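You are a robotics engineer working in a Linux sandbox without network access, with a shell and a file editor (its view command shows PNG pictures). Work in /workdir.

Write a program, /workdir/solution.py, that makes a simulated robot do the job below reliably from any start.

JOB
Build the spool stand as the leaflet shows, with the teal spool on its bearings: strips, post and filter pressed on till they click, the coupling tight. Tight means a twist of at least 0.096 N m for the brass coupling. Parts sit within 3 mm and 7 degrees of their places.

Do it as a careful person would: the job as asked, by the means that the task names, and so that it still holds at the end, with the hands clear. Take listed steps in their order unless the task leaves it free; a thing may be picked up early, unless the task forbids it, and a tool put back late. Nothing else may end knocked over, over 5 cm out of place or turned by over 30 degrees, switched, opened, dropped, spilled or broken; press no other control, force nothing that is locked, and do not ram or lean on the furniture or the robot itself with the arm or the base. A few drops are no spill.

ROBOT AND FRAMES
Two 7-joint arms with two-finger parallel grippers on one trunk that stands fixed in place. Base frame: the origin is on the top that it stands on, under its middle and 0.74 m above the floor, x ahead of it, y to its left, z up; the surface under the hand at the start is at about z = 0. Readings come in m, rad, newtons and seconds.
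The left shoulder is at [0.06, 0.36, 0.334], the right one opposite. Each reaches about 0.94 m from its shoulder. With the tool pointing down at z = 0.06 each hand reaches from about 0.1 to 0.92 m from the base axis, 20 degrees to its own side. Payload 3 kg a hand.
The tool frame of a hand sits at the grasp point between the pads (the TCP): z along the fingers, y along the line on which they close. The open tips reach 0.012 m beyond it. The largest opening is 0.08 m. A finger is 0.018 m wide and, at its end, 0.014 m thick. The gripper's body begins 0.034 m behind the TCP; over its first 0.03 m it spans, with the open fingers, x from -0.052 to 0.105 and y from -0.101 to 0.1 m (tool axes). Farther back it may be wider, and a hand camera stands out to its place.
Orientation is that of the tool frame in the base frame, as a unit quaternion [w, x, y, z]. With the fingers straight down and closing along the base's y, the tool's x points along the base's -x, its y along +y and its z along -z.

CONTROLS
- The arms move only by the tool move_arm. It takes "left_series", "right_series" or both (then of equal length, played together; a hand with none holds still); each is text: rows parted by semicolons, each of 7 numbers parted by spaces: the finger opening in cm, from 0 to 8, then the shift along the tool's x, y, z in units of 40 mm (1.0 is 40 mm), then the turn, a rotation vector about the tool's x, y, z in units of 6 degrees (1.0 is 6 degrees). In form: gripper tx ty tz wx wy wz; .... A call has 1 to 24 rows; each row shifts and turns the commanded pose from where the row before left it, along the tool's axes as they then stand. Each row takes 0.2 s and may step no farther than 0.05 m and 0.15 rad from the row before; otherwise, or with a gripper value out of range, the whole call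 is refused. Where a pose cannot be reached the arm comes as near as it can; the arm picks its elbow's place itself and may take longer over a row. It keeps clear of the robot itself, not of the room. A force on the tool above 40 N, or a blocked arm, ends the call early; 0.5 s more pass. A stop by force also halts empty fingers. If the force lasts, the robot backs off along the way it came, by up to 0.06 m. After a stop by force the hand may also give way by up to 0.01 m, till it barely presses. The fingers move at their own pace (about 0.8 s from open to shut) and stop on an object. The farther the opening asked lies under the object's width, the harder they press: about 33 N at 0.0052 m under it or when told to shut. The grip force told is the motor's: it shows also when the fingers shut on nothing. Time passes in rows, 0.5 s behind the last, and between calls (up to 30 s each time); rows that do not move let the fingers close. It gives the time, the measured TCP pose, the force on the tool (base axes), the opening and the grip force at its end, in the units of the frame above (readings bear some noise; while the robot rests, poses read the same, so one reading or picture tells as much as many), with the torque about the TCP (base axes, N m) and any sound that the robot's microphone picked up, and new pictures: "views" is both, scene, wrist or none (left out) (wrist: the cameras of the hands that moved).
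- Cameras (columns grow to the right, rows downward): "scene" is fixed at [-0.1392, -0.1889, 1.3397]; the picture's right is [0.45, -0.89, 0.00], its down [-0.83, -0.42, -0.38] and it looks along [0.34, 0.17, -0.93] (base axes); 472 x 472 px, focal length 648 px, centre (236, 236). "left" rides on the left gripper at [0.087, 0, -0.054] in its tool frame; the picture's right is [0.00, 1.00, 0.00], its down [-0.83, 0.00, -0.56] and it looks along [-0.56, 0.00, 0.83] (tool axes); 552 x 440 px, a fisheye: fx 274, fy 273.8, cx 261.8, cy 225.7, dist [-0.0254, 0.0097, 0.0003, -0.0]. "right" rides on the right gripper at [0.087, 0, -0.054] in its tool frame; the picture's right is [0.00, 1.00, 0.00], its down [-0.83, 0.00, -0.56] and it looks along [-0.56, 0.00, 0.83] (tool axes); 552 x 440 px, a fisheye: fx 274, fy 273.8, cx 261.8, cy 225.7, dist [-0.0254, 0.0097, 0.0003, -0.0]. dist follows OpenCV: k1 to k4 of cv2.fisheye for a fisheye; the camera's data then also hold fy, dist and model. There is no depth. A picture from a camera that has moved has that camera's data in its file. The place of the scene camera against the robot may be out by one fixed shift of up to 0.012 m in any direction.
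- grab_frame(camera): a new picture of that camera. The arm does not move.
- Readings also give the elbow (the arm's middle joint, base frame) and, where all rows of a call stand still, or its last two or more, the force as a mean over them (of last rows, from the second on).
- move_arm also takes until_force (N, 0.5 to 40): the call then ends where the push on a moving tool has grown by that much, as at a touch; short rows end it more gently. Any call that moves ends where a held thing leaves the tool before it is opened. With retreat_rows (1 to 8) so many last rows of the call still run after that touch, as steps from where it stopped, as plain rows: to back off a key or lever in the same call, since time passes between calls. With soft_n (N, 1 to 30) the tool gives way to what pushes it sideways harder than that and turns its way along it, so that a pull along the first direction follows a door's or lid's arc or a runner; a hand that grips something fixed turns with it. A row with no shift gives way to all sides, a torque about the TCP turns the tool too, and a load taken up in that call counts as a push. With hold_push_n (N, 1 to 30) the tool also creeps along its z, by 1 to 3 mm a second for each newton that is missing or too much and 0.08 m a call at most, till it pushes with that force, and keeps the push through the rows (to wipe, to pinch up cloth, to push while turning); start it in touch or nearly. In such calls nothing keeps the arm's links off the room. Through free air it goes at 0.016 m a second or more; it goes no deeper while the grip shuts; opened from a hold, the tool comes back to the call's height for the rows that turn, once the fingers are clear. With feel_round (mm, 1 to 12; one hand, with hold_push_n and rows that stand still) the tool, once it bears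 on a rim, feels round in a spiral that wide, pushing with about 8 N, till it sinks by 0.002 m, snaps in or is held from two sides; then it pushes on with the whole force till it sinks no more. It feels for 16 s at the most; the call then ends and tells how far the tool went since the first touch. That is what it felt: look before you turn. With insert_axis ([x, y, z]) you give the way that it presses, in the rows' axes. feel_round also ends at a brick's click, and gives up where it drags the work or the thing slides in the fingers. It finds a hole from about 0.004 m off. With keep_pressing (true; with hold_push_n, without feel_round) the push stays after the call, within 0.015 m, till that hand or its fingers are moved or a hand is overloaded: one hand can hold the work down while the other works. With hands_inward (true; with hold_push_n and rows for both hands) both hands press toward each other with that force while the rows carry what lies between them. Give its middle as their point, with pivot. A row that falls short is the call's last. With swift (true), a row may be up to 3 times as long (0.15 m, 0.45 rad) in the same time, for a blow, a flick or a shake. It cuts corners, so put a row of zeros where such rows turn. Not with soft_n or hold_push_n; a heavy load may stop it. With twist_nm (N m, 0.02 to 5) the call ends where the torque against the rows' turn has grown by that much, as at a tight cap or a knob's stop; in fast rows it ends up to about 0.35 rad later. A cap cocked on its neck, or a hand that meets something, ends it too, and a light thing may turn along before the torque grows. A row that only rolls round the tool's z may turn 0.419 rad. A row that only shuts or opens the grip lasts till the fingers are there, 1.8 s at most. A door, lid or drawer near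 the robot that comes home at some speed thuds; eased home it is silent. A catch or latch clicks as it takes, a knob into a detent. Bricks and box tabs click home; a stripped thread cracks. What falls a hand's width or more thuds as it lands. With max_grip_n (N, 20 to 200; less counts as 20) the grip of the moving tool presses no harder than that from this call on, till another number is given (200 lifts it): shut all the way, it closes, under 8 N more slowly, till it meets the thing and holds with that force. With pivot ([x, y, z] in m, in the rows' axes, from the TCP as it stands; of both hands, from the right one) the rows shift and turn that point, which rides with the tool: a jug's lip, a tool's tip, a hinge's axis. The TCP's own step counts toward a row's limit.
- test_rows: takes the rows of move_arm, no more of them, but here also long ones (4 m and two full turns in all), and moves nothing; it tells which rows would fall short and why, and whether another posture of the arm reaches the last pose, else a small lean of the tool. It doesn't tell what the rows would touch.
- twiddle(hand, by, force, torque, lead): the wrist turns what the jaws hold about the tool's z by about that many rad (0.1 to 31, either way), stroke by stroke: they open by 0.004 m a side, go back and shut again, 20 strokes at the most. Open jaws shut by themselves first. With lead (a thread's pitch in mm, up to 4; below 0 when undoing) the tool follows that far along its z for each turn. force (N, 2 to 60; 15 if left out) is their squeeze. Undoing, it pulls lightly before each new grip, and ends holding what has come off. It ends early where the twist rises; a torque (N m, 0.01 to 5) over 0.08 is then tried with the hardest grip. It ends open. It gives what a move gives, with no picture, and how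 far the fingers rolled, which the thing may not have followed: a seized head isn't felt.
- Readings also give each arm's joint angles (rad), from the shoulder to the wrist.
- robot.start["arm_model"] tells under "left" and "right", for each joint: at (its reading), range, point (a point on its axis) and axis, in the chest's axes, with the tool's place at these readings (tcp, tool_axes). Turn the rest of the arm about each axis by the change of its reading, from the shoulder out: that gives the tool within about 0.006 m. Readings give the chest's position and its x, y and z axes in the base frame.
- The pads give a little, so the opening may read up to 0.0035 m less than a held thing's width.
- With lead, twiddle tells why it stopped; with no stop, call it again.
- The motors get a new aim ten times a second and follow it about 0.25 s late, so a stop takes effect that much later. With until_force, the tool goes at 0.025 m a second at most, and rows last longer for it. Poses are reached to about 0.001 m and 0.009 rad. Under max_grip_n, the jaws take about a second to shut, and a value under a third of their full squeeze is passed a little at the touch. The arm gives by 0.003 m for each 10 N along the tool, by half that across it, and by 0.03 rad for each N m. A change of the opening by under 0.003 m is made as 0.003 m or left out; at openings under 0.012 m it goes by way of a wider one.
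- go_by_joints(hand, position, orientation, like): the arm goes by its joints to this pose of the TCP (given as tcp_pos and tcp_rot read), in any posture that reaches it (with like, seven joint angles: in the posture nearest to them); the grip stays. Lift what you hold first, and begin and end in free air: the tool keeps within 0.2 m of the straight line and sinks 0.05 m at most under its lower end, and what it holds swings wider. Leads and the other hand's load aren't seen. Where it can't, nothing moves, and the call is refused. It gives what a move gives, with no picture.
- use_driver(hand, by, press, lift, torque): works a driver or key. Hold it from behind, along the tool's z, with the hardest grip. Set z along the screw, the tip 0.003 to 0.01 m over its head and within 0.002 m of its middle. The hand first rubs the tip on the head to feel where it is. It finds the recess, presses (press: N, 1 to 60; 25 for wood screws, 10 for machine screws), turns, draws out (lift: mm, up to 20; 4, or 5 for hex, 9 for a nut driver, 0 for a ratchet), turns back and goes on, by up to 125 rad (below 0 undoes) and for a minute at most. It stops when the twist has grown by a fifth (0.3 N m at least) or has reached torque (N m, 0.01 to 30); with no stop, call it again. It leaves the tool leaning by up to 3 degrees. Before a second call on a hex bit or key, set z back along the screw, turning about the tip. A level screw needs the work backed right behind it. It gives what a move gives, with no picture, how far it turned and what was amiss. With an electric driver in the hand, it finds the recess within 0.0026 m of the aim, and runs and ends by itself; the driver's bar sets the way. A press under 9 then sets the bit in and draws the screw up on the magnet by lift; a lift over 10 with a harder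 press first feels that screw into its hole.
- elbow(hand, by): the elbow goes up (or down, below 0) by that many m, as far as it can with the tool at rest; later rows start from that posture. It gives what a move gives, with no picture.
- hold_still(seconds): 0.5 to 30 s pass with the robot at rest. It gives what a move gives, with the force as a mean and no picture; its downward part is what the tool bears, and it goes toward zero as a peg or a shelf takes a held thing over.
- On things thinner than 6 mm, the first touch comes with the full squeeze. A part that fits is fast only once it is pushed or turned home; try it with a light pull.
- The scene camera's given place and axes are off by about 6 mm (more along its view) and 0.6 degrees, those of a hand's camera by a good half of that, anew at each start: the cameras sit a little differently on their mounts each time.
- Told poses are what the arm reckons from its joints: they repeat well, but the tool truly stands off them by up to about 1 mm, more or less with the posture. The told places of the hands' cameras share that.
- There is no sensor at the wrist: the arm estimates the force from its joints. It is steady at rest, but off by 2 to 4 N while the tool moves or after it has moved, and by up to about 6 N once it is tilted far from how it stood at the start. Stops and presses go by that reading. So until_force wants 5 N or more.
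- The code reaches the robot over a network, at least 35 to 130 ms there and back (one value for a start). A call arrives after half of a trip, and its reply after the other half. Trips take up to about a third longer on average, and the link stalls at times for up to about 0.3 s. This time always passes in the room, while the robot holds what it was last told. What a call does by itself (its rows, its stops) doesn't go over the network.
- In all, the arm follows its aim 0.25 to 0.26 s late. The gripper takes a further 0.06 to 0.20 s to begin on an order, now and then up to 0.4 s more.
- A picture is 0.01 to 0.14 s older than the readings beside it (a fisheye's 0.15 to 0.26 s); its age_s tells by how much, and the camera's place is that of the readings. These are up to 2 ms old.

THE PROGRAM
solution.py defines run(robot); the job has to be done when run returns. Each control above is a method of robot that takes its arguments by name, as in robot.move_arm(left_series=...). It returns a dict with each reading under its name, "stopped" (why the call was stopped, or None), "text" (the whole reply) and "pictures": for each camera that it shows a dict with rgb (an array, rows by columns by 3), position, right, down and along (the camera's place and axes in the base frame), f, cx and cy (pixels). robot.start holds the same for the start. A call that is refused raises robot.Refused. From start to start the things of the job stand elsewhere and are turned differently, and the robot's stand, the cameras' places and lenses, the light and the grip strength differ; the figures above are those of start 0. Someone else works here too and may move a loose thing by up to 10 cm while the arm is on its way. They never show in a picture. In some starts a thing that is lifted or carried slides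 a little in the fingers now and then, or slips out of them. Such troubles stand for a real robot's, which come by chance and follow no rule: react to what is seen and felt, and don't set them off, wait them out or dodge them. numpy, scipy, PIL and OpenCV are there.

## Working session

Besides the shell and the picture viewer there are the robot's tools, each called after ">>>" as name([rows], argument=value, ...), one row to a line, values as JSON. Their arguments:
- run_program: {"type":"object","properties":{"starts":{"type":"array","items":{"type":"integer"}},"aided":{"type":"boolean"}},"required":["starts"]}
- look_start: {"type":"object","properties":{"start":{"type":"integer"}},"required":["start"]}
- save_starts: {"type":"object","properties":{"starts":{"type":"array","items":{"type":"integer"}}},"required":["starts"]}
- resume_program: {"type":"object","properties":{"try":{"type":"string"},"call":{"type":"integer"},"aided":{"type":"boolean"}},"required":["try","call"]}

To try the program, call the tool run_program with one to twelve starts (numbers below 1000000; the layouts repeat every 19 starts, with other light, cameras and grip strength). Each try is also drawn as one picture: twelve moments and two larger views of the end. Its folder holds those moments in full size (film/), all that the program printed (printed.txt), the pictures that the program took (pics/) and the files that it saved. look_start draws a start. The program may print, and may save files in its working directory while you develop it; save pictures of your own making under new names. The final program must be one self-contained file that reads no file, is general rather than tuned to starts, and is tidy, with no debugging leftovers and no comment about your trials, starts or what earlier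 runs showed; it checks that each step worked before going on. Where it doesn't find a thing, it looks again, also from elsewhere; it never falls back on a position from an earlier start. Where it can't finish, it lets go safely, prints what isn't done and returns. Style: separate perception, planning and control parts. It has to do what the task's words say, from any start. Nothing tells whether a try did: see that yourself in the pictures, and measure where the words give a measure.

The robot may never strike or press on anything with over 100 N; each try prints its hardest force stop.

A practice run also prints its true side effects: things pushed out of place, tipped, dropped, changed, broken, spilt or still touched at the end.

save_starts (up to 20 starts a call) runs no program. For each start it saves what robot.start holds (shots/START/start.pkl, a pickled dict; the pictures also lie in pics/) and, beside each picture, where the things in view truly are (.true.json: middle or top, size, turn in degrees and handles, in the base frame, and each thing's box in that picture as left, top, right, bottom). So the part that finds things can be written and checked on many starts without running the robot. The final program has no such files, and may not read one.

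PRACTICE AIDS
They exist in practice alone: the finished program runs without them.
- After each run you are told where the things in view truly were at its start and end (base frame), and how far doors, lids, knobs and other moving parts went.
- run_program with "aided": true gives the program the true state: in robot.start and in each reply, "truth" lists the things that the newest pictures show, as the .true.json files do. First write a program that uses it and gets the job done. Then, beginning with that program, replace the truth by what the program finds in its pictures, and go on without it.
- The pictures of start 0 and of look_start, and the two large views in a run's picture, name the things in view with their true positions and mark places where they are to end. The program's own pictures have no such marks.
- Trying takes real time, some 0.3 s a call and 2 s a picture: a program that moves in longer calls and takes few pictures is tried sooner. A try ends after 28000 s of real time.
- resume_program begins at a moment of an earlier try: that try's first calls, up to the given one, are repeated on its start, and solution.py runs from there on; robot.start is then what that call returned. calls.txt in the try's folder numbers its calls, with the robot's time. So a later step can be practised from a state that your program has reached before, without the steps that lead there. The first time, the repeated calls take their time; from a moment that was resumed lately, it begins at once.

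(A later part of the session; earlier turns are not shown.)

```bash
cd /workdir; cat dev/src/70_skills.py
```

```text
# ======================================================================================
# Control: picking up, handing over and moving things on the table
# ======================================================================================

def grip(arm, part, grasp):
    """Shuts the fingers on the part and checks its width."""
    arm.set_grip(0)
    if not grasp.width - 5 * MM < arm.opening < max(grasp.width + 2 * MM, grasp.opening - 6 * MM):
        raise Trouble(f"the {arm.side} hand shut to {arm.opening / MM:.1f} mm on the {part.name}")


def come_down(crew, part, pick):
    """Brings the open fingers round the part, led by the hand's camera; gives the arm."""
    arm, grasp = crew.arms[pick.side], pick.grasp
    part.hand_to(None, part.pose() @ pick.symmetry, *part.spread)
    crew.cell.hints = [part.middle()]
    arm.set_grip(grasp.opening)
    crew.travel(pick.side, pick.line)
    for height in (PICK_HEIGHT, 0.025):
        arm.way_out = [shift(z=PICK_HEIGHT) @ part.pose() @ grasp.pose]
        arm.reach(shift(z=height) @ part.pose() @ grasp.pose)
        views = crew.sight([pick.side], [part], pick.side)
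        if part.name in ("strip", "post", "coupling", "filter") and height == PICK_HEIGHT and turn_round(views, part, crew.cell.parts):
            raise Trouble(f"the {part.name} lies the other way round")
        goal = part.pose() @ grasp.pose
        if pick.line.clearance.of_hand(np.array([shift(z=0.025) @ goal, goal])).min() < -2.5 * MM:
            raise Trouble(f"the {part.name} has come too near to something else")
    arm.reach(shift(z=0.025) @ goal, goal, step=0.005, until_force=10)
    return arm


def pick_up(crew, part, pick):
    arm = come_down(crew, part, pick)
    grip(arm, part, pick.grasp)
    part.grasp, part.origin, part.spread = pick.grasp.settled, (pick, part.pose()), LYING
    part.hand_to(pick.side, inverse(part.grasp.pose), *GRIPPED)
    arm.leave()
    crew.sight([pick.side], [part], pick.side)


def lay(crew, part, poses):
    """Lays a part that is held as it was picked up on the table, at the first of the poses that the hand gets to."""
    arm = crew.arms[part.carrier]
    for pose in poses:
        line = plan_put_down(crew.cell, crew.kinematics, arm.side, part, part.grasp, pose)
        if line:
            break
    else:
        raise Trouble(f"there is no room to put the {part.name} down")
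    goal = pose @ part.grasp.pose
    crew.travel(arm.side, line)
    arm.way_out = [shift(z=PICK_HEIGHT) @ goal]
    arm.reach(shift(z=0.02) @ goal)
    arm.line(goal, step=0.004, until_force=6)
    arm.set_grip(part.grasp.opening)
    part.hand_to(None, pose, *LYING)
    crew.cell.hints = [part.middle()]
    arm.leave()
    crew.sight([arm.side], [part], arm.side)


def slide(crew, part, pick, goal):
    """Moves a part over the table: gripped, or else under the pressure of the finger tips."""
    arm, grasp = come_down(crew, part, pick), pick.grasp
    if grasp.width:
        grip(arm, part, grasp)
    pressure = shift(z=0 if grasp.width else -2.5 * MM)
    goal = shift(z=part.pose()[2, 3] - goal[2, 3]) @ goal @ pick.symmetry
    arm.line(pressure @ arm.aim, pressure @ goal @ grasp.pose, step=0.006)
    part.hand_to(None, inverse(pressure) @ arm.aim @ inverse(grasp.pose), *LYING)
    arm.set_grip(grasp.opening)
    arm.way_out = [shift(z=PICK_HEIGHT) @ arm.aim]
    arm.leave()
    crew.sight([pick.side], [part], pick.side)


def nudge(crew, part):
    """Draws a part that cannot be picked up to a freer place, and looks how it has come to lie there."""
    plan, start = plan_nudge(crew.cell, crew.kinematics, part), part.middle()
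    if not plan:
        raise Trouble(f"no hand can get at the {part.name}")
    side, line, touch, way = plan
    arm, crew.cell.hints = crew.arms[side], [start]
    arm.set_grip(touch.opening)
    crew.travel(side, line)
    arm.way_out = [arm.aim]
    arm.reach(way_onto(touch.pose)[1])
    if touch.grips:
        arm.reach(touch.pose, step=0.003, until_force=8)
        arm.set_grip(0, 20)
        arm.advance(way, step=0.004)
        arm.set_grip(touch.opening)
    else:
        arm.line(shift(z=-0.01) @ touch.pose, step=0.003, until_force=6)
        poses = [arm.aim] * 4 + between(arm.aim, shift(*way) @ arm.aim, 0.004, 1)
        arm.play(poses, hold_push_n=7, insert_axis=(-touch.pose[2, :3]).tolist())
    arm.way_out = way_onto(arm.aim)[1::-1]
    arm.leave()
    crew.cell.lose(part, start + way)
    review(crew)
    if any(np.linalg.norm(other.middle() - start) < 8 * MM for other in crew.cell.lying(part.name)):
        raise Trouble(f"the {part.name} has not come along")


def move_aside(crew, part, shifting):
    """Brings a part elsewhere as planned; without a plan, nudges it."""
    if not shifting:
        return nudge(crew, part)
    _, pick, pose = shifting
    if pick.grasp in HANDLING[part.name].slides:
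        return slide(crew, part, pick, pose)
    pick_up(crew, part, pick)
    lay(crew, part, [pose @ pick.symmetry])


def hand_over(crew, part, grasp):
    """Passes a part to the other hand, which takes it with that grasp."""
    giver, taker = crew.arms[part.carrier], crew.arms[OTHER[part.carrier]]
    taker.set_grip(grasp.opening)
    crew.go(first_of(plan_handover(crew.cell, crew.route(), part, grasp) for _ in range(3)))
    taker.way_out = [taker.aim]
    for distance in (HANDOVER_RUN, 0.028):
        taker.reach(part.pose(crew.tools()) @ grasp.pose @ shift(z=-distance))
        views = crew.sight(SIDES, [part.doubt(*GRIPPED)], taker.side)
        if not room_between(part.grasp, grasp, inverse(part.place.pose), slack=1.5 * MM):
            raise Trouble(f"the {part.name} has slid too far for the other hand")
    goal = part.pose(views[0].tools) @ grasp.pose
    taker.reach(goal @ shift(z=-0.028), goal, step=0.005, until_force=10)
    grip(taker, part, grasp)
    opening, part.grasp = part.grasp.opening + 4 * MM, grasp
    part.hand_to(taker.side, inverse(grasp.pose), *GRIPPED)
    giver.way_out, taker.way_out = [giver.aim @ shift(z=-HANDOVER_RUN)], []
    giver.set_grip(opening)
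    giver.leave()
    crew.sight(SIDES, [part], taker.side)


def put_back(crew, part):
    """Lays a part where it was taken from, or else on a free place near by."""
    cell, (pick, origin) = crew.cell, part.origin
    if part.carrier != pick.side:
        hand_over(crew, part, pick.grasp.settled)
    vacant = all(part.shape.boxes.moved(origin).gaps(other.boxes()).min() > 2 * MM for other in cell.standing())
    elsewhere = free_places(cell, part, pose_of(origin[:3, :3]), middle=origin[:2, 3])
    lay(crew, part, itertools.chain([origin] * vacant, itertools.islice(elsewhere, 200)))


def empty_hands(crew):
    if crew.cell.carried():
        put_back(crew, crew.cell.carried())


def place_base(crew):
    """If both arms cannot work well at the base where it lies, slides it to where they can."""
    cell = crew.cell
    plan = plan_drag(cell, crew.kinematics)
    if plan and cell.carried():
        empty_hands(crew)
        plan = plan_drag(cell, crew.kinematics)
    if plan:
        pick, goal, in_the_way = plan
        for part in in_the_way:
            shifting = plan_shifting(cell, crew.kinematics, part, lambda pose: 0, swept(BASE, cell.base.pose(), goal))
            if not shifting:
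                raise Trouble(f"the {part.name} is in the base's way")
            move_aside(crew, part, shifting)
        slide(crew, cell.base, pick, goal)
        if apart(cell.base.pose(), goal)[0] > 12 * MM:
            raise Trouble("the base has not come to its place")
    cell.workplace = cell.base.pose()


def free_small_parts(crew):
    """Moves those of the last parts that the hands could hardly get at once the stand has grown beside them."""
    cell, kinematics = crew.cell, crew.kinematics
    for model, seat in stages(cell, cell.base.pose()):
        for _ in range(3 * (seat.name in ("post", "coupling", "filter"))):
            def cost_at(pose):
                return 0 if any(itertools.islice(all_picks(model, kinematics, part, pose), 2, None)) else np.inf

            part = next(iter(cell.lying(seat.name)), None)
            if not part or not cost_at(part.pose()):
                break
            empty_hands(crew)
            move_aside(crew, part, plan_shifting(cell, kinematics, part, cost_at))


def make_room(crew, seat):
    """No hand gets to the seat: moves aside what lies in the way, or else has the base placed anew."""
    for part, shifting in plan_clearings(crew.cell, crew.kinematics, seat):
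        if shifting or part.middle()[2] > BASE_TOP * MM or crew.troubles:
            return move_aside(crew, part, shifting)
    crew.cell.workplace = None
    raise Trouble(f"there is no way to the {seat.name}'s place")


def take(crew, seat):
    """Picks up a part for the seat; if none lies well for that, brings one to a better place."""
    cell, kinematics, parts = crew.cell, crew.kinematics, crew.cell.lying(seat.name)
    if not parts:
        raise Trouble(f"no {seat.name} is to be found")
    fittings = all_fittings(cell, kinematics, seat)
    if not fittings:
        return make_room(crew, seat)
    plans = [(cost, pick, part) for part in parts for cost, pick, _ in plan_transfers(cell, kinematics, part, fittings)]
    cost, pick, part = min(plans, key=lambda plan: plan[0], default=(np.inf, None, None))
    for other in parts if cost > AWKWARD else ():
        def cost_at(pose):
            return min([plan[0] for plan in plan_transfers(cell, kinematics, other, fittings, pose)], default=np.inf)

        shifting = plan_shifting(cell, kinematics, other, cost_at)
        if shifting and shifting[0] + 1 < cost:
            return move_aside(crew, other, shifting)
    if pick and not (part.spread is LEANING and crew.troubles % 3 == 2):
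        return pick_up(crew, part, pick)
    part = part or parts[crew.troubles % len(parts)]
    if part in cell.stands:
        raise Trouble(f"no hand can get at the {seat.name}")
    nudge(crew, part)


def fetch(crew, seat):
    """Gets a part for the seat into a hand that can fit it; gives the part and the fitting."""
    cell, handling = crew.cell, HANDLING[seat.name]
    for _ in range(10):
        part = cell.carried()
        if not part:
            take(crew, seat)
            if cell.next_step() != seat.step or seat.step in cell.fitted or seat.carrier not in cell.parts:
                raise Trouble("the stand has changed")
            continue
        tool = inverse(part.place.pose)
        if part.grasp in handling.holds and np.all(np.less(apart(tool, part.grasp.pose), (5 * MM, 15 * DEG))):
            for fitting in plan_fittings(cell, crew.kinematics, seat, part.carrier, [part.grasp], part):
                return part, fitting
        rooms = {hold: room_between(part.grasp, hold, tool) for hold in handling.holds if part.grasp in handling.picks}
        fittings = plan_fittings(cell, crew.kinematics, seat, OTHER[part.carrier], [hold for hold in rooms if rooms[hold]])
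        if fittings:
            hand_over(crew, part, min(fittings, key=lambda way: way.cost + tightness(rooms[way.hold])).hold)
        else:
            put_back(crew, part)
    raise Trouble(f"no hand gets a good hold on the {seat.name}")
```

```bash
cd /workdir; cat dev/src/60_arm.py dev/src/65_crew.py dev/src/80_task.py
```

```text
# ======================================================================================
# Control: moving one arm
# ======================================================================================

class Link:
    """The line to the robot; keeps its latest readings and counts the clicks that it has heard."""

    def __init__(self, robot):
        self.robot = robot
        self.readings = dict(robot.start)
        self.clicks = 0

    def call(self, name, **arguments):
        try:
            reply = getattr(self.robot, name)(**arguments)
        except self.robot.Refused as refusal:
            raise Trouble(f"{name} was refused: {refusal}") from None
        self.readings.update(reply)
        self.clicks += bool(re.search(r"heard:.*(snap|click)", reply.get("text", "")))
        return reply


class Arm:
    """One arm: its readings, its grip and its straight and joint moves."""

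    def __init__(self, link, side):
        self.link, self.side = link, side
        self.kinematics = Kinematics(side, link.readings)
        self.aim = self.pose            # the commanded pose, as far as it can be told
        self.grip = self.opening        # the opening last commanded
        self.way_out = []               # the poses by which the hand gets out of close quarters

    def reading(self, name):
        return np.array(self.link.readings[f"{self.side}_{name}"])

    @property
    def pose(self):
        return pose_of(Rotation.from_quat(np.roll(self.reading("tcp_rot"), -1)).as_matrix(), self.reading("tcp_pos"))

    @property
    def joints(self):
        return self.reading("joint angles")

    @property
    def opening(self):
        return float(self.reading("gripper_width"))

    def check_grip(self):
        if self.grip == 0 and self.opening < 3 * MM:
            raise Trouble(f"the {self.side} hand is shut and empty")

    def play(self, poses, grips=None, **options):
        """Sends the poses as rows; gives the last reply."""
        rows, before = [], self.aim
        for pose, grip in zip(poses, grips or [self.grip] * len(poses)):
            step = inverse(before) @ pose
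            numbers = [np.clip(grip * 100, 0, 8), *step[:3, 3] / 0.04, *rotvec(step) / (6 * DEG)]
            rows.append(" ".join(f"{n:.5f}" for n in numbers))
            before, self.grip = pose, grip
        for first in range(0, len(rows), 24):
            reply = self.link.call("move_arm", **{f"{self.side}_series": "; ".join(rows[first:first + 24])}, **options)
            if reply["stopped"]:
                break
        distance, angle = apart(self.pose, before)
        gave_way = reply["stopped"] or distance > 12 * MM or angle > 4 * DEG
        self.aim = blend(before, self.pose, 1 if gave_way else 0.4)
        self.check_grip()
        return reply

    def line(self, *goals, step=0.025, **options):
        """Moves straight through the goals, by this step for each row."""
        poses = [p for a, b in zip((self.aim, *goals), goals) for p in between(a, b, step, min(0.12, step * 12))]
        return self.play(poses, **options)

    def reach(self, *goals, **options):
        """A straight move that has to arrive."""
        reply = self.line(*goals, **options)
        distance, angle = apart(self.pose, goals[-1])
        if reply["stopped"] or distance > 5 * MM or angle > 3 * DEG:
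            raise Trouble(f"the {self.side} arm ended {distance / MM:.0f} mm short: {reply['stopped']}")

    def creep(self, goal, run):
        """Comes to the goal along the run (a shift in the base frame) in short moves, each of which sharpens the aim."""
        for share in np.linspace(1, 0, 5):
            self.reach(shift(*-share * np.asarray(run)) @ goal, step=0.006)

    def advance(self, vector, step=0.002, **options):
        """Shifts the hand by a vector in the base frame."""
        return self.line(shift(*vector) @ self.aim, step=step, **options)

    def set_grip(self, opening, force=200):
        """Opens or shuts the fingers and waits for them."""
        return self.play([self.aim] * 2, [opening] * 2, max_grip_n=force)

    def leave(self):
        """Gets out of close quarters, slowly at first."""
        way, self.way_out = self.way_out, []
        if way:
            self.line(between(self.aim, way[0], 0.02, 1)[0], step=0.005)
            self.line(*way)

    def twiddle(self, angle, torque, pitch):
        """Turns what is between the fingers along its thread and opens them; tells whether it met the torque."""
        reply = self.link.call("twiddle", hand=self.side, by=angle, force=20, torque=torque, lead=pitch / MM)
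        self.aim, self.grip = self.pose, self.opening
        return bool(reply["stopped"])

    def swing(self, path):
        """Goes by the joints through these postures, in short legs; a leg that is refused is done in rows."""
        before = self.joints
        for posture in path:
            legs = int(np.ceil(np.abs((posture - before) / [0.7, 0.6, 0.9, 0.7, 1.2, 1.0, 1.8]).max()))
            for start, joints in itertools.pairwise(np.linspace(before, posture, legs + 1)):
                goal = self.kinematics.tool(joints)
                quaternion = np.roll(Rotation.from_matrix(goal[:3, :3]).as_quat(), 1)
                try:
                    reply = self.link.call("go_by_joints", hand=self.side, position=goal[:3, 3].tolist(),
                                           orientation=quaternion.tolist(), like=joints.tolist())
                except Trouble:
                    self.reach(*self.kinematics.frames(np.linspace(start, joints, 7)[1:])[:, 7])
                    continue
                self.aim = self.pose if reply["stopped"] else goal
                self.check_grip()
                if reply["stopped"]:
                    raise Trouble(f"the {self.side} arm was stopped on its way: {reply['stopped']}")
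            before = posture


# ======================================================================================
# Control: both arms in the cell
# ======================================================================================

# Spreads of a part between the pads: just gripped, measured, and after it has slid.
GRIPPED = (2, 0.4, 2, 1.5, 4, 1.5)
HELD = (0.5, 0.2, 0.5, 1, 1.5, 1)
SLIPPED = (6, 1, 6, 2, 15, 6)


class Crew:
    """Both arms and their cameras, with what is known of the cell."""

    def __init__(self, robot):
        self.link = Link(robot)
        self.arms = {side: Arm(self.link, side) for side in SIDES}
        self.kinematics = {side: arm.kinematics for side, arm in self.arms.items()}
        self.homes = {side: arm.joints for side, arm in self.arms.items()}
        self.rng = np.random.default_rng(0)
        self.waiting_postures = {side: waiting_postures(self.kinematics[side], self.rng) for side in SIDES}
        self.troubles = 0       # how often the task at hand has failed
        self.forget()

    def forget(self):
        self.lenses = {side: Guess(LENS, (5, 0.6)) for side in SIDES}
        self.cell = Cell({side: arm.pose for side, arm in self.arms.items()})

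    def note_troubles(self, troubles):
        """The more often a task has failed, the more readily it is tried in other ways."""
        self.troubles = troubles
        for side, kinematics in self.kinematics.items():
            kinematics.whim, kinematics.taste = 0.7 * troubles, self.rng.normal(size=7)
            kinematics.shunned = kinematics.shunned + [self.arms[side].pose] if troubles > 1 else []

    def tools(self, trusted=None):
        """Where the hands are told to be; a fit leaves the trusted one there and takes all else from it."""
        return {side: Guess(arm.pose, (0, 0) if side == trusted else (1.2, 0.15) if trusted else (0.4, 0.08))
                for side, arm in self.arms.items()}

    def look(self, *sides, trusted=None):
        """New views from these hands, taken once the arms have come to rest."""
        self.link.call("hold_still", seconds=0.5)
        tools, openings = self.tools(trusted), {side: arm.opening for side, arm in self.arms.items()}
        return [View(self.link.call("grab_frame", camera=side)["pictures"][side], side, self.lenses[side], tools, openings)
                for side in sides]

    def clearance(self, side, opening=None):
        """The clearance of an arm as if the other were not there. A hand with a load keeps low over the open table."""
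        cell, opening, part = self.cell, opening or self.arms[side].opening, self.cell.held_by(side)
        if not part:
            return Clearance(self.kinematics[side], opening, cell.obstacles())
        air = cell.open_air + np.array([[-0.02], [0.02]]) * self.troubles
        return Clearance(self.kinematics[side], opening, cell.obstacles(), part.shape.boxes.moved(part.place.pose), air)

    def route(self):
        """An empty route that starts where the arms are."""
        joints = {side: arm.joints for side, arm in self.arms.items()}
        return Route({side: self.clearance(side) for side in SIDES}, joints, self.waiting_postures, self.rng)

    def go(self, route):
        if not route:
            raise Trouble("the arms find no free way")
        for side, postures, straight in route.moves:
            if straight:
                self.arms[side].reach(self.kinematics[side].tool(postures[-1]), step=0.03)
            else:
                self.arms[side].swing(postures)

    def travel(self, side, line):
        """Brings an arm to the start of a line."""
        self.go(self.route().to(side, line.first, then=line.postures))

    def go_and_look(self, side, target, distances, slants, penalty):
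        """Takes a camera to where it has the target in sight; tells whether there is such a place."""
        postures = plan_looks(self.clearance(side), viewpoints(target, distances, slants), penalty, self.arms[side].joints)
        route = first_of(self.route().to(side, posture) for posture in itertools.islice(postures, 0, 15, 3))
        if route:
            self.go(route)
        return bool(route)

    def sight(self, sides, parts, trusted):
        """Takes pictures and corrects the places of the parts by them; those that lie or are held have to be there."""
        views = self.look(*sides, trusted=trusted)
        loose = {part: SLIPPED if part.carrier else np.maximum(NUDGED, part.spread) for part in parts if not isinstance(part.carrier, Part)}
        edges = track(views, parts, self.cell.parts, loose)
        for part in loose:
            part.doubt(*HELD if part.carrier else part.spread)
            if agreement(edges, part) < (0.3 * in_sight(edges, part) if part.carrier else 0.4):
                raise Trouble(f"the {part.name} is not where it should be")
        return views


# ======================================================================================
# Control: the job as a whole
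# ======================================================================================

PATIENCE = 10           # how many troubles one step may have


def do_step(crew, step):
    cell = crew.cell
    seat = seat_of(cell, step)
    if cell.carried() and (cell.carried().name != seat.name or step in cell.fitted):
        put_back(crew, cell.carried())
    if step in cell.fitted:
        part = cell.fitted[step]
        fitting = min(all_fittings(cell, crew.kinematics, seat), key=lambda way: way.cost - 5 * (way.hold is part.grasp), default=None)
        if not fitting:
            raise Trouble(f"there is no way to the {seat.name}")
        crew.arms[fitting.side].set_grip(fitting.hold.opening)
    else:
        part, fitting = fetch(crew, seat)
    job = Job(crew, part, seat, fitting)
    job.bring()
    FITTERS[seat.name](job)
    cell.done.add(step)


def back_off(crew):
    """Forgets what has slipped out of a hand, opens the hands that carry nothing, and gets both out of close quarters."""
    for arm in crew.arms.values():
        part = crew.cell.held_by(arm.side)
        if part and arm.opening < part.grasp.width / 2:
            crew.cell.lose(part, arm.pose[:3, 3])
        if arm.grip == 0 and not crew.cell.held_by(arm.side):
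            arm.set_grip(arm.opening + 8 * MM)
    for arm in crew.arms.values():
        arm.leave()


def recover(crew):
    """Gets clear and looks how things stand. A part with which a step keeps failing is put back, to be taken afresh."""
    back_off(crew)
    review(crew)
    if crew.troubles % 3 == 0:
        empty_hands(crew)


def withdraw(crew):
    """Takes both hands well up and away from the work."""
    def route_for(sides):
        route = crew.route()
        for side in sides:
            route = route and route.retired(side, lambda posture: crew.kinematics[side].tool(posture)[2, 3] > 0.35)
        return route

    crew.go(first_of(map(route_for, itertools.permutations(SIDES))))


def persist(crew, task, recovery=recover):
    """Does a task; after a trouble, recovers and starts it anew."""
    for troubles in range(PATIENCE):
        crew.note_troubles(troubles)
        try:
            if troubles:
                recovery(crew)
            return task(crew)
        except Trouble as trouble:
            print(f"Trouble: {trouble}.")
    raise Trouble("there have been too many troubles")


def do_next_step(crew):
    cell = crew.cell
    if cell.workplace is None or np.dot(apart(cell.workplace, cell.base.pose()), (1, 0.1)) > 0.025:
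        place_base(crew)
    if crew.troubles < 2:
        free_small_parts(crew)
    do_step(crew, cell.next_step())


def run(robot):
    crew = Crew(robot)
    try:
        persist(crew, take_stock, start_over)
        while crew.cell.next_step():
            persist(crew, do_next_step)
    except Trouble as trouble:
        print(f"Giving up: {trouble}. Not done:", ", ".join(step[0] for step in STEPS if step not in crew.cell.done))
    for task in (back_off, empty_hands, withdraw):
        with contextlib.suppress(Trouble):
            persist(crew, task, back_off)
```

```bash
cd /workdir; sed -n 1,260p dev/src/40_kin.py; cat /tmp/tn.py
```

```text
# ======================================================================================
# Planning: the arms' kinematics, clearances and paths
# ======================================================================================

# Modified Denavit-Hartenberg rows (a, d, alpha) from the shoulder out, and the tool's length.
LINKS = [(0, 0, 0), (0, 0, -np.pi / 2), (0, 0.316, np.pi / 2), (0.0825, 0, np.pi / 2),
         (-0.0825, 0.384, -np.pi / 2), (0, 0, np.pi / 2), (0.088, 0, np.pi / 2)]
TOOL_LENGTH = 0.207
JOINT_ZERO = np.array([0, 0, 0, 0, 0, np.pi, np.pi])

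# Balls that cover the right arm's links: (link, x, y, z, radius). The left arm is its mirror image.
LINK_BALLS = np.array([
    (0, 0, -0.07, 0, 0.06), (1, 0, 0, 0.07, 0.06), (1, 0, -0.09, 0.02, 0.06), (1, 0, -0.17, 0, 0.06),
    (2, 0, 0, -0.08, 0.06), (2, 0.04, 0.04, -0.02, 0.06), (2, 0.0825, 0.06, 0, 0.055),
    (3, 0, 0, 0.06, 0.055), (3, -0.05, 0.05, 0.03, 0.06), (3, -0.0825, 0.10, 0, 0.06),
    (4, 0, 0, -0.22, 0.06), (4, 0, 0.05, -0.17, 0.05), (4, 0, 0.08, -0.12, 0.04), (4, 0, 0.085, -0.06, 0.042),
    (4, 0, 0.08, 0, 0.055), (4, 0, 0.035, 0, 0.05), (5, 0, 0, 0, 0.05), (5, 0.045, 0, 0, 0.05),
    (5, 0.088, 0.045, 0, 0.052), (5, 0.088, -0.01, 0, 0.05), (6, 0, 0, 0.075, 0.047),
    (6, 0.045, 0.02, 0.08, 0.028), (6, 0.045, -0.02, 0.08, 0.028)])
WRIST_BALLS = LINK_BALLS[:, 0] >= 5

# The fixed column under a shoulder, and the room above it that the upper arm needs even when it makes way.
ARM_FOOT = Boxes.spans((-155, 10, -97, 97, 0, 25), (-155, 72, -48, 48, 0, 150), (-130, 48, -72, 72, 0, 150), (0, 87, -14, 14, 0, 150),
                       (-58, 58, -58, 58, 140, 280))
UPPER_ARM = Boxes.spans((-70, 70, -120, 120, 260, 400), (-70, 50, -60, 60, 400, 700))

ARM_MARGIN = 0.015      # the least room between an arm and a thing
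ELBOW_ROOM = 0.025      # and between the two arms
LEVERS = np.array([0.6, 0.6, 0.5, 0.5, 0.25, 0.25, 0.12])       # about how far the hand goes for a radian of each joint


class Kinematics:
    """Forward and inverse kinematics of one arm."""

    def __init__(self, side, start):
        model = start["arm_model"][side]
        mirror = np.sign(model["axis"][0][2])
        self.signs = np.array([mirror, 1, mirror, -1, mirror, -1, mirror])
        self.ball_places = LINK_BALLS[:, 1:4] * np.where(LINK_BALLS[:, :1] % 2, (1, 1, mirror), (1, mirror, 1))
        self.shoulder = np.add(start["chest position"], model["point"][0])
        self.low, self.high = np.array(model["range"]).T
        self.whim, self.taste = 0.0, np.zeros(7)        # a random share of the strain, which makes plans come out differently
        self.shunned = []                               # tool poses at which the task at hand has failed

    @staticmethod
    def link(index, angles):
        a, d, alpha = LINKS[index]
        c, s, ca, sa = np.cos(angles), np.sin(angles), np.cos(alpha), np.sin(alpha)
        out = np.zeros((len(angles), 4, 4))
        out[:, 0, 0], out[:, 0, 1] = c, -s
        out[:, 1, 0], out[:, 1, 1], out[:, 2, 0], out[:, 2, 1] = s * ca, c * ca, s * sa, c * sa
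        out[:, 1, 2], out[:, 2, 2], out[:, :, 3] = -sa, ca, (a, -d * sa, d * ca, 1)
        return out

    def frames(self, joints):
        """For each posture, the frames of the seven links and of the tool."""
        angles = np.atleast_2d(joints) * self.signs + JOINT_ZERO
        frame, out = shift(*self.shoulder), []
        for index in range(7):
            frame = frame @ self.link(index, angles[:, index])
            out.append(frame)
        return np.stack(out + [frame @ shift(z=TOOL_LENGTH)], 1)

    def tool(self, joints):
        return self.frames(joints)[0, 7]

    def keeps_in(self, space, joints):
        """For each posture, whether the TCP lies between the two corners of the space."""
        places = self.frames(joints)[:, 7, :3, 3]
        return ((places > space[0]) & (places < space[1])).all(1)

    def balls(self, frames):
        links = frames[:, LINK_BALLS[:, 0].astype(int)]
        return np.einsum("nbij,bj->nbi", links[..., :3, :3], self.ball_places) + links[..., :3, 3]

    def slack(self, joints):
        """How far the nearest joint is from its limit."""
        return np.minimum(joints - self.low, self.high - joints).min(-1)

    def strain(self, joints):
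        """How awkward postures are: joints near their limits, the elbow low or stretched, the wrist twisted."""
        room = np.minimum(joints - self.low, self.high - joints)
        room[..., 3] += 0.15
        return ((np.maximum(0.45 - room, 0) ** 2).sum(-1) * 12 + 0.6 * joints[..., 2] ** 2 + 0.12 * joints[..., 4] ** 2
                + 0.08 * joints[..., 0] ** 2 + 6 * np.maximum(1.0 - joints[..., 3], 0) ** 2 + self.whim * np.sin(joints @ self.taste) ** 2)

    def aversion(self, tool):
        return sum(4 * np.exp(-np.sum(np.divide(apart(tool, other), (0.1, 0.4)) ** 2)) for other in self.shunned)

    def postures(self, pose, slack=0.06):
        """Postures that reach the pose, over the last joint's range, the easiest first."""
        last = np.arange(self.low[6], self.high[6], 0.04) * self.signs[6] + np.pi
        wrist = pose @ shift(z=-TOOL_LENGTH) @ np.linalg.inv(self.link(6, last))
        back = np.einsum("ni,nij->nj", self.shoulder - wrist[:, :3, 3], wrist[:, :3, :3])
        upper, fore = complex(-LINKS[3][0], -LINKS[2][1]), complex(LINKS[4][0], LINKS[4][1])
        cosine = (abs(upper) ** 2 + abs(fore) ** 2 - (back ** 2).sum(1)) / (2 * abs(upper) * abs(fore))
        elbow = np.angle(upper) - np.angle(fore) + np.arccos(np.clip(cosine, -1, 1))
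        span = upper * np.exp(-1j * elbow) - fore
        sine = back[:, 2] / (span.real + 1e-12)
        keep = (np.abs(cosine) < 1) & (np.abs(sine) < 1)
        last, wrist, back, elbow, span, sine = (v[keep] for v in (last, wrist, back, elbow, span, sine))
        found = []
        for roll in (np.arcsin(sine), np.pi - np.arcsin(sine)):
            bend = np.arctan2(span.imag, span.real * np.cos(roll)) - np.arctan2(back[:, 1], back[:, 0])
            outer = self.link(3, elbow) @ self.link(4, roll) @ self.link(5, bend)
            r = wrist[:, :3, :3] @ outer[:, :3, :3].transpose(0, 2, 1)
            for s in (1, -1):
                found.append(np.stack([np.arctan2(s * r[:, 1, 2], s * r[:, 0, 2]),
                                       s * np.arccos(np.clip(r[:, 2, 2], -1, 1)),
                                       np.arctan2(s * r[:, 2, 1], -s * r[:, 2, 0]), elbow, roll, bend, last], 1))
        middle = (self.low + self.high) / 2
        joints = ((np.concatenate(found) - JOINT_ZERO) * self.signs - middle + np.pi) % (2 * np.pi) - np.pi + middle
        joints = joints[self.slack(joints) > slack]
        return joints[np.argsort(self.strain(joints))]

    def follow(self, joints, poses, agility=0.065):
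        """The postures with which the arm follows the poses by the least joint motion; None at a limit or near a singularity."""
        out = []
        for pose in poses:
            for _ in range(6):
                frames = self.frames(joints)[0]
                error = np.r_[pose[:3, 3] - frames[7, :3, 3], rotvec(pose[:3, :3] @ frames[7, :3, :3].T)]
                axes = frames[:7, :3, 2] * self.signs[:, None]
                jacobian = np.vstack([np.cross(axes, frames[7, :3, 3] - frames[:7, :3, 3]).T, axes.T])
                if np.abs(error).max() < 3e-4:
                    break
                joints = joints + jacobian.T @ np.linalg.solve(jacobian @ jacobian.T + 1e-4 * np.eye(6), error)
            else:
                return None
            if self.slack(joints) < 0.02 or np.linalg.svd(jacobian, compute_uv=False)[-1] < agility:
                return None
            out.append(joints)
        return np.array(out)


class Clearance:
    """Tells how far one arm, with its hand and load, stays from the room, itself and the other arm."""

    def __init__(self, kinematics, opening, things, load=Boxes(), air=AIR):
        """things: the boxes to avoid; load: boxes in the tool frame; air: the space in which paths keep the TCP."""
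        self.kinematics, self.things = kinematics, things + (ARM_FOOT + UPPER_ARM).moved(shift(*kinematics.shoulder[:2] * (1, -1)))
        self.hand = PALM.grown(3 * MM) + finger_boxes(opening) + load
        self.foot, self.air = ARM_FOOT.moved(shift(*kinematics.shoulder[:2])), air
        self.feet = (self.foot + self.foot.moved(shift(y=-2 * kinematics.shoulder[1]))).grown(ARM_MARGIN)
        self.far_hand, self.far_balls, self.hands_meet = Boxes(), np.zeros((0, 4)), False

    def beside(self, other, joints, hands_meet=False):
        """The same, while the other arm stands in those postures."""
        both, frames = copy.copy(self), other.kinematics.frames(joints)
        both.far_hand = sum((other.hand.moved(tool) for tool in frames[:, 7]), Boxes())
        both.far_balls = np.vstack([np.c_[balls, LINK_BALLS[:, 4]] for balls in other.kinematics.balls(frames)])
        both.hands_meet = hands_meet
        return both

    def among(self, things):
        """The same among other things."""
        twin = copy.copy(self)
        twin.things = things
        return twin

    def hand_to_boxes(self, tools, things, far=0.08):
        boxes = tools[:, None] @ self.hand.poses
        n, h, t = np.nonzero(things.distances(boxes[..., :3, 3]) - np.linalg.norm(self.hand.halves, axis=1)[:, None] < far)
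        gaps = np.full(len(tools), far)
        if len(n):
            np.minimum.at(gaps, n, box_gaps(boxes[n, h], self.hand.halves[h], things.poses[t], things.halves[t]))
        return gaps

    def hand_to_balls(self, tools, centres, radii):
        local = (centres - tools[:, None, :3, 3]) @ tools[:, :3, :3]
        return (self.hand.distances(local).min(-1) - radii).min(-1)

    def of_hand(self, tools):
        """Clearance of the hand at these tool poses, up to 4 cm."""
        return self.hand_to_boxes(tools, self.things + self.feet, 0.04)

    def of_arm(self, joints):
        """Clearance of the links in these postures; that of the arm from itself counts fourfold, as it is known well."""
        frames = self.kinematics.frames(joints)
        balls, radii = self.kinematics.balls(frames), LINK_BALLS[:, 4] + ARM_MARGIN
        pairs = np.linalg.norm(balls[:, WRIST_BALLS, None] - balls[:, None, :4], axis=-1)
        return np.min([((self.things.near(balls, 0.15) + TABLE).distances(balls[:, 2:]).min(-1) - radii[2:]).min(-1),
                       (self.foot.distances(balls[:, 12:]).min(-1) - radii[12:]).min(-1),
                       4 * (self.hand_to_balls(frames[:, 7], balls[:, :12], LINK_BALLS[:12, 4]) - 5 * MM),
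                       4 * (pairs - LINK_BALLS[WRIST_BALLS, 4, None] - LINK_BALLS[:4, 4]).min((1, 2))], 0)

    def from_other_arm(self, joints):
        """In these postures, the room that is left to the other arm and its hand beyond the least."""
        frames = self.kinematics.frames(joints)
        if not len(self.far_balls):
            return np.full(len(frames), np.inf)
        balls, tools, (centres, radii) = self.kinematics.balls(frames), frames[:, 7], (self.far_balls[:, :3], self.far_balls[:, 3])
        gaps = [(np.linalg.norm(balls[:, :, None] - centres, axis=-1) - LINK_BALLS[:, 4:] - radii).min((1, 2)) - ELBOW_ROOM,
                (self.far_hand.distances(balls).min(-1) - LINK_BALLS[:, 4]).min(-1) - ARM_MARGIN,
                self.hand_to_balls(tools, centres[None], radii) - ARM_MARGIN]
        return np.min(gaps if self.hands_meet else gaps + [self.hand_to_boxes(tools, self.far_hand) - 0.01], 0)

    def of(self, joints):
        """For each posture, the clearance from the room and that from the other arm."""
        alone = np.minimum(self.of_arm(joints), self.of_hand(self.kinematics.frames(joints)[:, 7]))
        return np.c_[alone, self.from_other_arm(joints)]


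def waiting_postures(kinematics, rng):
    """Easy postures with the hand in the air on the arm's own side."""
    postures = []
    for farthest in [(0.62, 0.2, 0.6), (0.5, 0, 0.3)] * 600:
        place = rng.uniform((0.2, -0.3, 0.17), farthest) * (1, np.sign(kinematics.shoulder[1]), 1)
        tool = shift(*place + (0, kinematics.shoulder[1], 0)) @ turn(z=rng.uniform(-2, 2)) @ DOWN @ turn(y=rng.uniform(0, 0.5))
        postures += list(kinematics.postures(tool, 0.3)[:1])
    return np.array(postures)


class Line:
    """The postures with which an arm runs straight through some tool poses, and how awkward they are."""

    def __init__(self, clearance, postures, cost):
        self.clearance, self.postures, self.cost = clearance, postures, cost
        self.first, self.last = postures[0], postures[-1]

    def last_balls(self):
        return self.clearance.kinematics.balls(self.clearance.kinematics.frames(self.last))[0]


def plan_lines(clearance, poses, near=None, tries=5, variety=0.15):
    """Lines through the poses whose postures differ by that much, the easiest first."""
    def links_gaps(postures):
        return np.minimum(clearance.of_arm(postures), clearance.from_other_arm(postures))

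    kinematics = clearance.kinematics
    ends = kinematics.postures(poses[-1])
    if not len(ends) or clearance.of_hand(np.array(poses)).min() < 0 or not len(kinematics.postures(poses[0])):
        return
    way = [poses[0]] + [p for a, b in zip(poses, poses[1:]) for p in between(a, b, 0.015, 0.12)]
    if clearance.of_hand(np.array(way)).min() < 0:
        return
    ends = ends[::1 + len(ends) // 60]
    gaps = links_gaps(ends)
    costs = kinematics.strain(ends) + 40 * np.maximum(0.02 - gaps, 0) + kinematics.aversion(poses[0])
    if near is not None:
        costs = costs + 0.25 * np.linalg.norm(ends - near, axis=1)
    tried = []
    for index in np.argsort(costs):
        if len(tried) < tries and gaps[index] > 0 and all(np.abs(ends[index] - q).max() > variety for q in tried):
            tried.append(ends[index])
            back = kinematics.follow(ends[index], way[::-1])
            if back is not None and links_gaps(back).min() > 0 and kinematics.slack(back).min() > 0.05:
                cramped = 100 * max(0.02 - clearance.of(back[-1]).min(), 0)
                yield Line(clearance, back[::-1], costs[index] + 0.3 * kinematics.strain(back[-1]) + cramped)


def plan_line(clearance, poses, near=None, tries=5):
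    return next(plan_lines(clearance, poses, near, tries), None)


def plan_together(lines, helping):
    """Of lines for one arm and lines for the other, the easiest two that leave each other room: (cost, line, line) or None."""
    def samples(line):
        return line.postures[np.linspace(0, len(line.postures) - 1, 4).astype(int)]

exec(open('dev/load.py').read())
for ck in sys.argv[1:]:
    crew=offline(f'runs/{ck}.pkl'); cell=crew.cell
    part=cell.lying('coupling')[0]
    t=time.time(); n=len(list(all_picks(cell,crew.kinematics,part))); t1=time.time()
    p=plan_nudge(cell,crew.kinematics,part)
    print(ck,part.middle(),'picks',n,f'{t1-t:.1f}s', p and (p[0],round(p[1].cost,1),round(p[2].cost,2),p[2].grips,round(p[2].opening,3),p[2].pose[:3,2].round(2),p[3]),f'{time.time()-t1:.1f}s')
```

```bash
cd /workdir; cat dev/src/10_hand.py dev/src/16_kit.py; sed -n 1,60p dev/src/45_grasps.py; cat /tmp/tn2.py; ls runs/080_start28 | head -40
```

```text
# ======================================================================================
# Shapes of the hand and of the kit
# ======================================================================================

TIP = 0.012             # how far the fingers reach beyond the TCP
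LENS = from_axes((-0.8262, 0, -0.5634), (-0.5634, 0, 0.8262), (0.087, 0, -0.054))   # camera in the tool frame
DOWN = turn(y=np.pi)    # fingers down, camera towards the robot

GRIPPER = Boxes.spans((-20, 20, -102, 102, -60, -34), (-23, 23, -102, 102, -100, -60), (-31, 31, -55, 55, -104, -55))
CAMERA = Boxes.spans((-22, 22, -10, 24, -26, 1)).moved(LENS) + Boxes.spans((25, 85, -12, 12, -125, -85))
PALM = GRIPPER + CAMERA + Boxes.spans((-52.5, 0, -18, 18, -100, -46))


def finger_boxes(opening):
    half = opening / 2 / MM
    return Boxes.spans(*[span for s in (1, -1) for span in (
        (-9, 9, s * half, s * (half + 14.5), -9, 12), (-10.5, 10.5, s * half, s * (half + 26), -34, -9))])


WRIST = Boxes.spans((-48, 48, -48, 48, -260, -100))


def finger_shadows(opening):
    """What the fingers hide, with a little to spare."""
    return finger_boxes(opening).grown(0.5 * MM)


# The kit, in millimetres. The base's origin is under its middle, with y towards its nose. A frame's origin is on
# its back between the pins, with y towards its top edge; a strip's is on its face with the holes. The other parts
# have z along their axis, from the end that goes on first.
BASE_TOP, SLOT_X, SLOT_Y, SOCKET_Y = 14.0, 16.5, -26.0, 76.0
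PIN_X, PIN_TOP, PIN_HEIGHT, PLATE, RIB_TOP = 45.2, 23.8, 38.3, 8.0, 18.0
POST_TOP = 67.8
UPRIGHT, UPSIDE_DOWN, ON_SIDE, ON_OTHER_SIDE = np.eye(4), turn(x=np.pi), turn(x=np.pi / 2), turn(y=np.pi / 2)
ON_PINS = turn(x=153.7 * DEG)       # a frame that lies on the tips of its pins and the edge of its tab

BASE_OUTLINE = np.array([(42, -96), (50, -88), (50, 44), (24, 96), (-24, 96), (-50, 44), (-50, -88), (-42, -96)], float)
BASE_HOLES = [oblong(x - 4.4, x + 4.4, SLOT_Y - 30.4, SLOT_Y + 30.4) for x in (SLOT_X, -SLOT_X)]
BASE_HOLES.append(oblong(-13.4, 13.4, SOCKET_Y - 10.4, SOCKET_Y + 10.4))
BASE = Shape([(prism(BASE_OUTLINE, 0, BASE_TOP), None)], Boxes.spans((-50, 50, -96, 62, 0, 14), (-38, 38, 62, 96, 0, 14)),
             [(outline, BASE_TOP, UPRIGHT, "white") for outline in [BASE_OUTLINE] + [hole[::-1] for hole in BASE_HOLES]], 3.0)

FRAME = Shape([(prism(oblong(-59, 59, -23.5, 13.5, 11.5), 0, PLATE), "blue"), (prism(oblong(-30, 30, -35, -20), 0, PLATE), "blue"),
               (prism(oblong(-14.4, 14.4, -13.5, -5.9), 4, RIB_TOP), "blue")]
              + [(layers(ring(3.8, x), 4, ring(3.8, x), 22.2, ring(3.1, x), PIN_TOP), "blue") for x in (PIN_X, -PIN_X)]
              + [(prism(ring(5.3, x), 4, 9.5), "blue") for x in (PIN_X, -PIN_X)],
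              Boxes.spans((-59, 59, -23.5, 13.5, 0, 8), (-30, 30, -35, -23, 0, 8), (-14, 14, -13.5, -5.5, 8, 18),
                          (41.5, 49.5, -4, 4, 8, 24), (-49.5, -41.5, -4, 4, 8, 24)))

STRIP = Shape([(prism(np.vstack([ring(14, 45), ring(14, -45)]), 0, 9), "yellow")], Boxes.spans((-59, 59, -14, 14, 0, 9)),
              [(ring(3.7, x)[::-1], 0, UPSIDE_DOWN, "yellow") for x in (PIN_X, -PIN_X)])

SEAL = [(outline, 3.5, face, "red") for outline in (ring(8.7), ring(5.9, corners=20)[::-1]) for face in (UPRIGHT, UPSIDE_DOWN)]
BEARING = Shape([(prism(ring(11), -3.5, 3.5), None)], Boxes.spans((-11, 11, -11, 11, -3.5, 3.5)), SEAL)

POST = Shape([(prism(oblong(-13, 13, -10, 10), 0, POST_TOP), "blue"), (layers(ring(4), 60, ring(4), 75.5, ring(3), 77), "blue")],
             Boxes.spans((-13, 13, -10, 10, 0, POST_TOP), (-4, 4, -4, 4, POST_TOP, 77)),
             [(oblong(-7, 7, 30.6, 59.5)[::-1], 10, turn(z=yaw) @ ON_SIDE, "blue") for yaw in (0, np.pi)], 2.0)

COUPLING = Shape([(prism(ring(9 / np.cos(np.pi / 6), corners=6), 0, 12), "brass"), (prism(ring(7.5), 6, 16), "brass"),
                  (prism(ring(4), 10, 23), "black")], Boxes.spans((-10.4, 10.4, -9, 9, 0, 16), (-4, 4, -4, 4, 16, 23)), spacing=1.2)

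FILTER = Shape([(layers(ring(11), 0, ring(11), 22, ring(5), 28), "pink")], Boxes.spans((-11, 11, -11, 11, 0, 28)),
               [(ring(4.8, corners=20)[::-1], 0, UPSIDE_DOWN, "pink")], 1.8)

SPOOL = Shape([(prism(ring(80, corners=72), z, z + 3), "black") for z in (-28, 25)] + [(prism(ring(62, corners=48), -25, 25), "teal")],
              Boxes([turn(z=k * np.pi / 6) for k in range(6)], [(0.08, 0.0215, 0.028)] * 6), spacing=6.0)

LEAFLET_SLOPE = np.arcsin(265 / 297)
LEAFLET = Shape([(prism(oblong(-210, 210, 0, 297), -1, 0), None)], Boxes.spans((-210, 210, 0, 297, -200, 2)),
                [(oblong(-210, 210, 0, 297), 0, UPRIGHT, "white")], 8.0)


class Kind:
    """A sort of part: how many the kit has, its shape and colour, and the ways in which it can lie (the usual one first)."""

    def __init__(self, name, count, shape, colour, *attitudes):
        self.name, self.count, self.shape, self.colour, self.attitudes = name, count, shape, colour, attitudes
        self.rests = [self.resting(attitude) for attitude in attitudes]

    def resting(self, attitude):
        """The pose in which it lies so on the table, with its middle over the origin."""
        corners = apply(attitude, self.shape.corners)
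        low, high = corners.min(0), corners.max(0)
        return shift(*-(low + high)[:2] / 2, -low[2]) @ attitude


KINDS = {kind.name: kind for kind in (
    Kind("base", 1, BASE, "white", UPRIGHT),
    Kind("frame", 2, FRAME, "blue", UPRIGHT, ON_PINS, ON_SIDE, ON_SIDE.T),
    Kind("bearing", 4, BEARING, "red", UPRIGHT, ON_SIDE),
    Kind("strip", 2, STRIP, "yellow", UPRIGHT, UPSIDE_DOWN, ON_SIDE),
    Kind("post", 1, POST, "blue", ON_SIDE, ON_OTHER_SIDE, UPRIGHT),
    Kind("coupling", 1, COUPLING, "brass", ON_SIDE, UPRIGHT, UPSIDE_DOWN),
    Kind("filter", 1, FILTER, "pink", ON_SIDE, UPRIGHT, UPSIDE_DOWN),
    Kind("spool", 1, SPOOL, "teal", ON_SIDE))}
KINDS["bearing"].rests[:0] = shift(z=0.0145), shift(z=0.0075)                   # on a peg of the holder, and on its plate
KINDS["spool"].rests.insert(0, shift(z=0.004) @ KINDS["spool"].rests[0])        # on its chock


# ======================================================================================
# Planning: grasps and seats
# ======================================================================================

X, Y, Z = np.eye(3)


class Grasp:
    """Where the tool is in a part's own frame, how wide the part is there, and how far the fingers open for it."""

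    def __init__(self, tip, approach, camera, width, tilt=0.0, spare=8.0):
        """tip: the deepest point of the finger tips, in mm. A tilt above zero, in degrees, raises the camera."""
        raised = 9 * MM * abs(np.sin(tilt * DEG))
        square = from_axes(np.cross(approach, camera), approach, np.multiply(tip, MM))
        self.pose = square @ shift(z=-raised) @ turn(y=tilt * DEG) @ shift(z=-TIP)
        self.width, self.opening, self.tilt, self.camera = width * MM, min(width + spare, 80) * MM, tilt, camera
        self.settled = self                             # the grasp that it becomes as the fingers shut
        self.risk = max(abs(tilt) - 24, 0) / 20         # a cost for how little of the pads it uses

    def hand(self, opening):
        return (PALM + WRIST + finger_boxes(opening)).moved(self.pose)


def either_way(tip, approach, camera, width, skew=0, tilts=(0, 20, -20, -28, 40), spare=8):
    """The grasp with the camera on either side, at several tilts, and turned about the approach by up to skew degrees."""
    grasps = []
    for s, tilt in itertools.product((1, -1), tilts):
        square = Grasp(tip, approach, s * camera, width, tilt, spare)
        grasps.append(square)
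        for angle in [sign * angle * DEG for sign in (1, -1) for angle in range(12, skew + 1, 12)]:
            across = (width + 20 * abs(np.sin(angle))) / np.cos(angle)
            grasps.append(Grasp(tip, approach, apply(turn(*approach * angle), s * camera), width, tilt, across - width + spare))
            grasps[-1].settled, grasps[-1].risk = square, square.risk + 3 * abs(angle) * (1 + 3 * square.risk)
    return grasps


def spins(count):
    return [turn(z=2 * np.pi * k / count) for k in range(count)]


class Handling:
    """The grasps of a kind of part, and the turns that leave it the same.

    A hold is one with which it can be fitted, and a pick one from which the other hand can take it with a hold.
    A spare grasp only serves to lift it to another place, and a slide to move it there on the table.
    """

    def __init__(self, symmetries, holds, picks=(), spares=(), slides=()):
        self.symmetries, self.holds = symmetries, holds
        self.picks, self.spares, self.slides = list(picks), list(spares), list(slides)


def room_between(pick, hold, tool=None, slack=0.0):
    """The room between the bodies of two hands on one part; none if their fingers meet. tool: where the pick truly is."""
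    giver = pick.hand(pick.opening).moved(np.eye(4) if tool is None else tool @ inverse(pick.pose))
    gaps = giver.gaps(hold.hand(hold.opening))
    room = min(gaps[:-4].min(), gaps[:, :-4].min())
    return room if gaps.min() + slack > 1.5 * MM and room + slack > 6 * MM else 0


exec(open('dev/load.py').read())
for ck in sys.argv[1:]:
    crew=offline(f'runs/{ck}.pkl'); cell=crew.cell
    part=cell.lying('coupling')[0]; print(ck,part.middle(), part.pose()[:3,2], 'base', cell.base.middle())
    things = cell.obstacles([part], Boxes())
    corners, core = apply(part.pose(), part.shape.corners) / MM, apply(part.pose(), part.shape.core) / MM
    for (tilt,h),deep in itertools.product(((-26,2),(-30,4),(-34,9),(46,2),(50,2),(55,6),(60,9.5)),(5,0)):
      for spin in spins(24):
        tip = (*core[:2] + deep * np.sign(tilt) * spin[:2, 0], corners[:, 2].min() + h)
        g = Grasp(tip, -Z, spin[:3, 0], 2 * np.abs((corners - core) @ spin[:3, 1]).max(), tilt, 8)
        c=Clearance(crew.kinematics['left'],g.opening,things+TABLE)
        T=np.array(way_onto(g.pose))
        a,b,d=[c.hand_to_boxes(T,x).min()/MM for x in (c.feet,things,TABLE)]
        if a>-2 and b>-4:
            ok=[len(crew.kinematics[s].postures(g.pose)) for s in SIDES]
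            ln=[bool(plan_line(Clearance(crew.kinematics[s],g.opening,things+TABLE),way_onto(g.pose))) for s in SIDES]
            print('  ',tilt,deep,round(yaw_of(spin)/DEG),f'open {g.opening/MM:.0f} feet {a:.0f} things {b:.0f} table {d:.0f}',ok,ln)
calls.txt
ck_0047.pkl
ck_0103.pkl
ck_0129.pkl
ck_0141.pkl
ck_0184.pkl
ck_0210.pkl
ck_0242.pkl
ck_0256.pkl
ck_0323.pkl
ck_0349.pkl
ck_0384.pkl
ck_0397.pkl
ck_0439.pkl
ck_0477.pkl
ck_0514.pkl
ck_0526.pkl
ck_0571.pkl
ck_0612.pkl
ck_0656.pkl
ck_0668.pkl
ck_0708.pkl
ck_0750.pkl
ck_0786.pkl
film
film.png
fits
log.txt
pics
printed.txt
rev_0115_left.pkl
rev_0129_left.pkl
rev_0141_left.pkl
rev_0223_left.pkl
rev_0242_left.pkl
rev_0256_left.pkl
rev_0370_left.pkl
rev_0384_left.pkl
rev_0397_left.pkl
rev_0497_right.pkl
```

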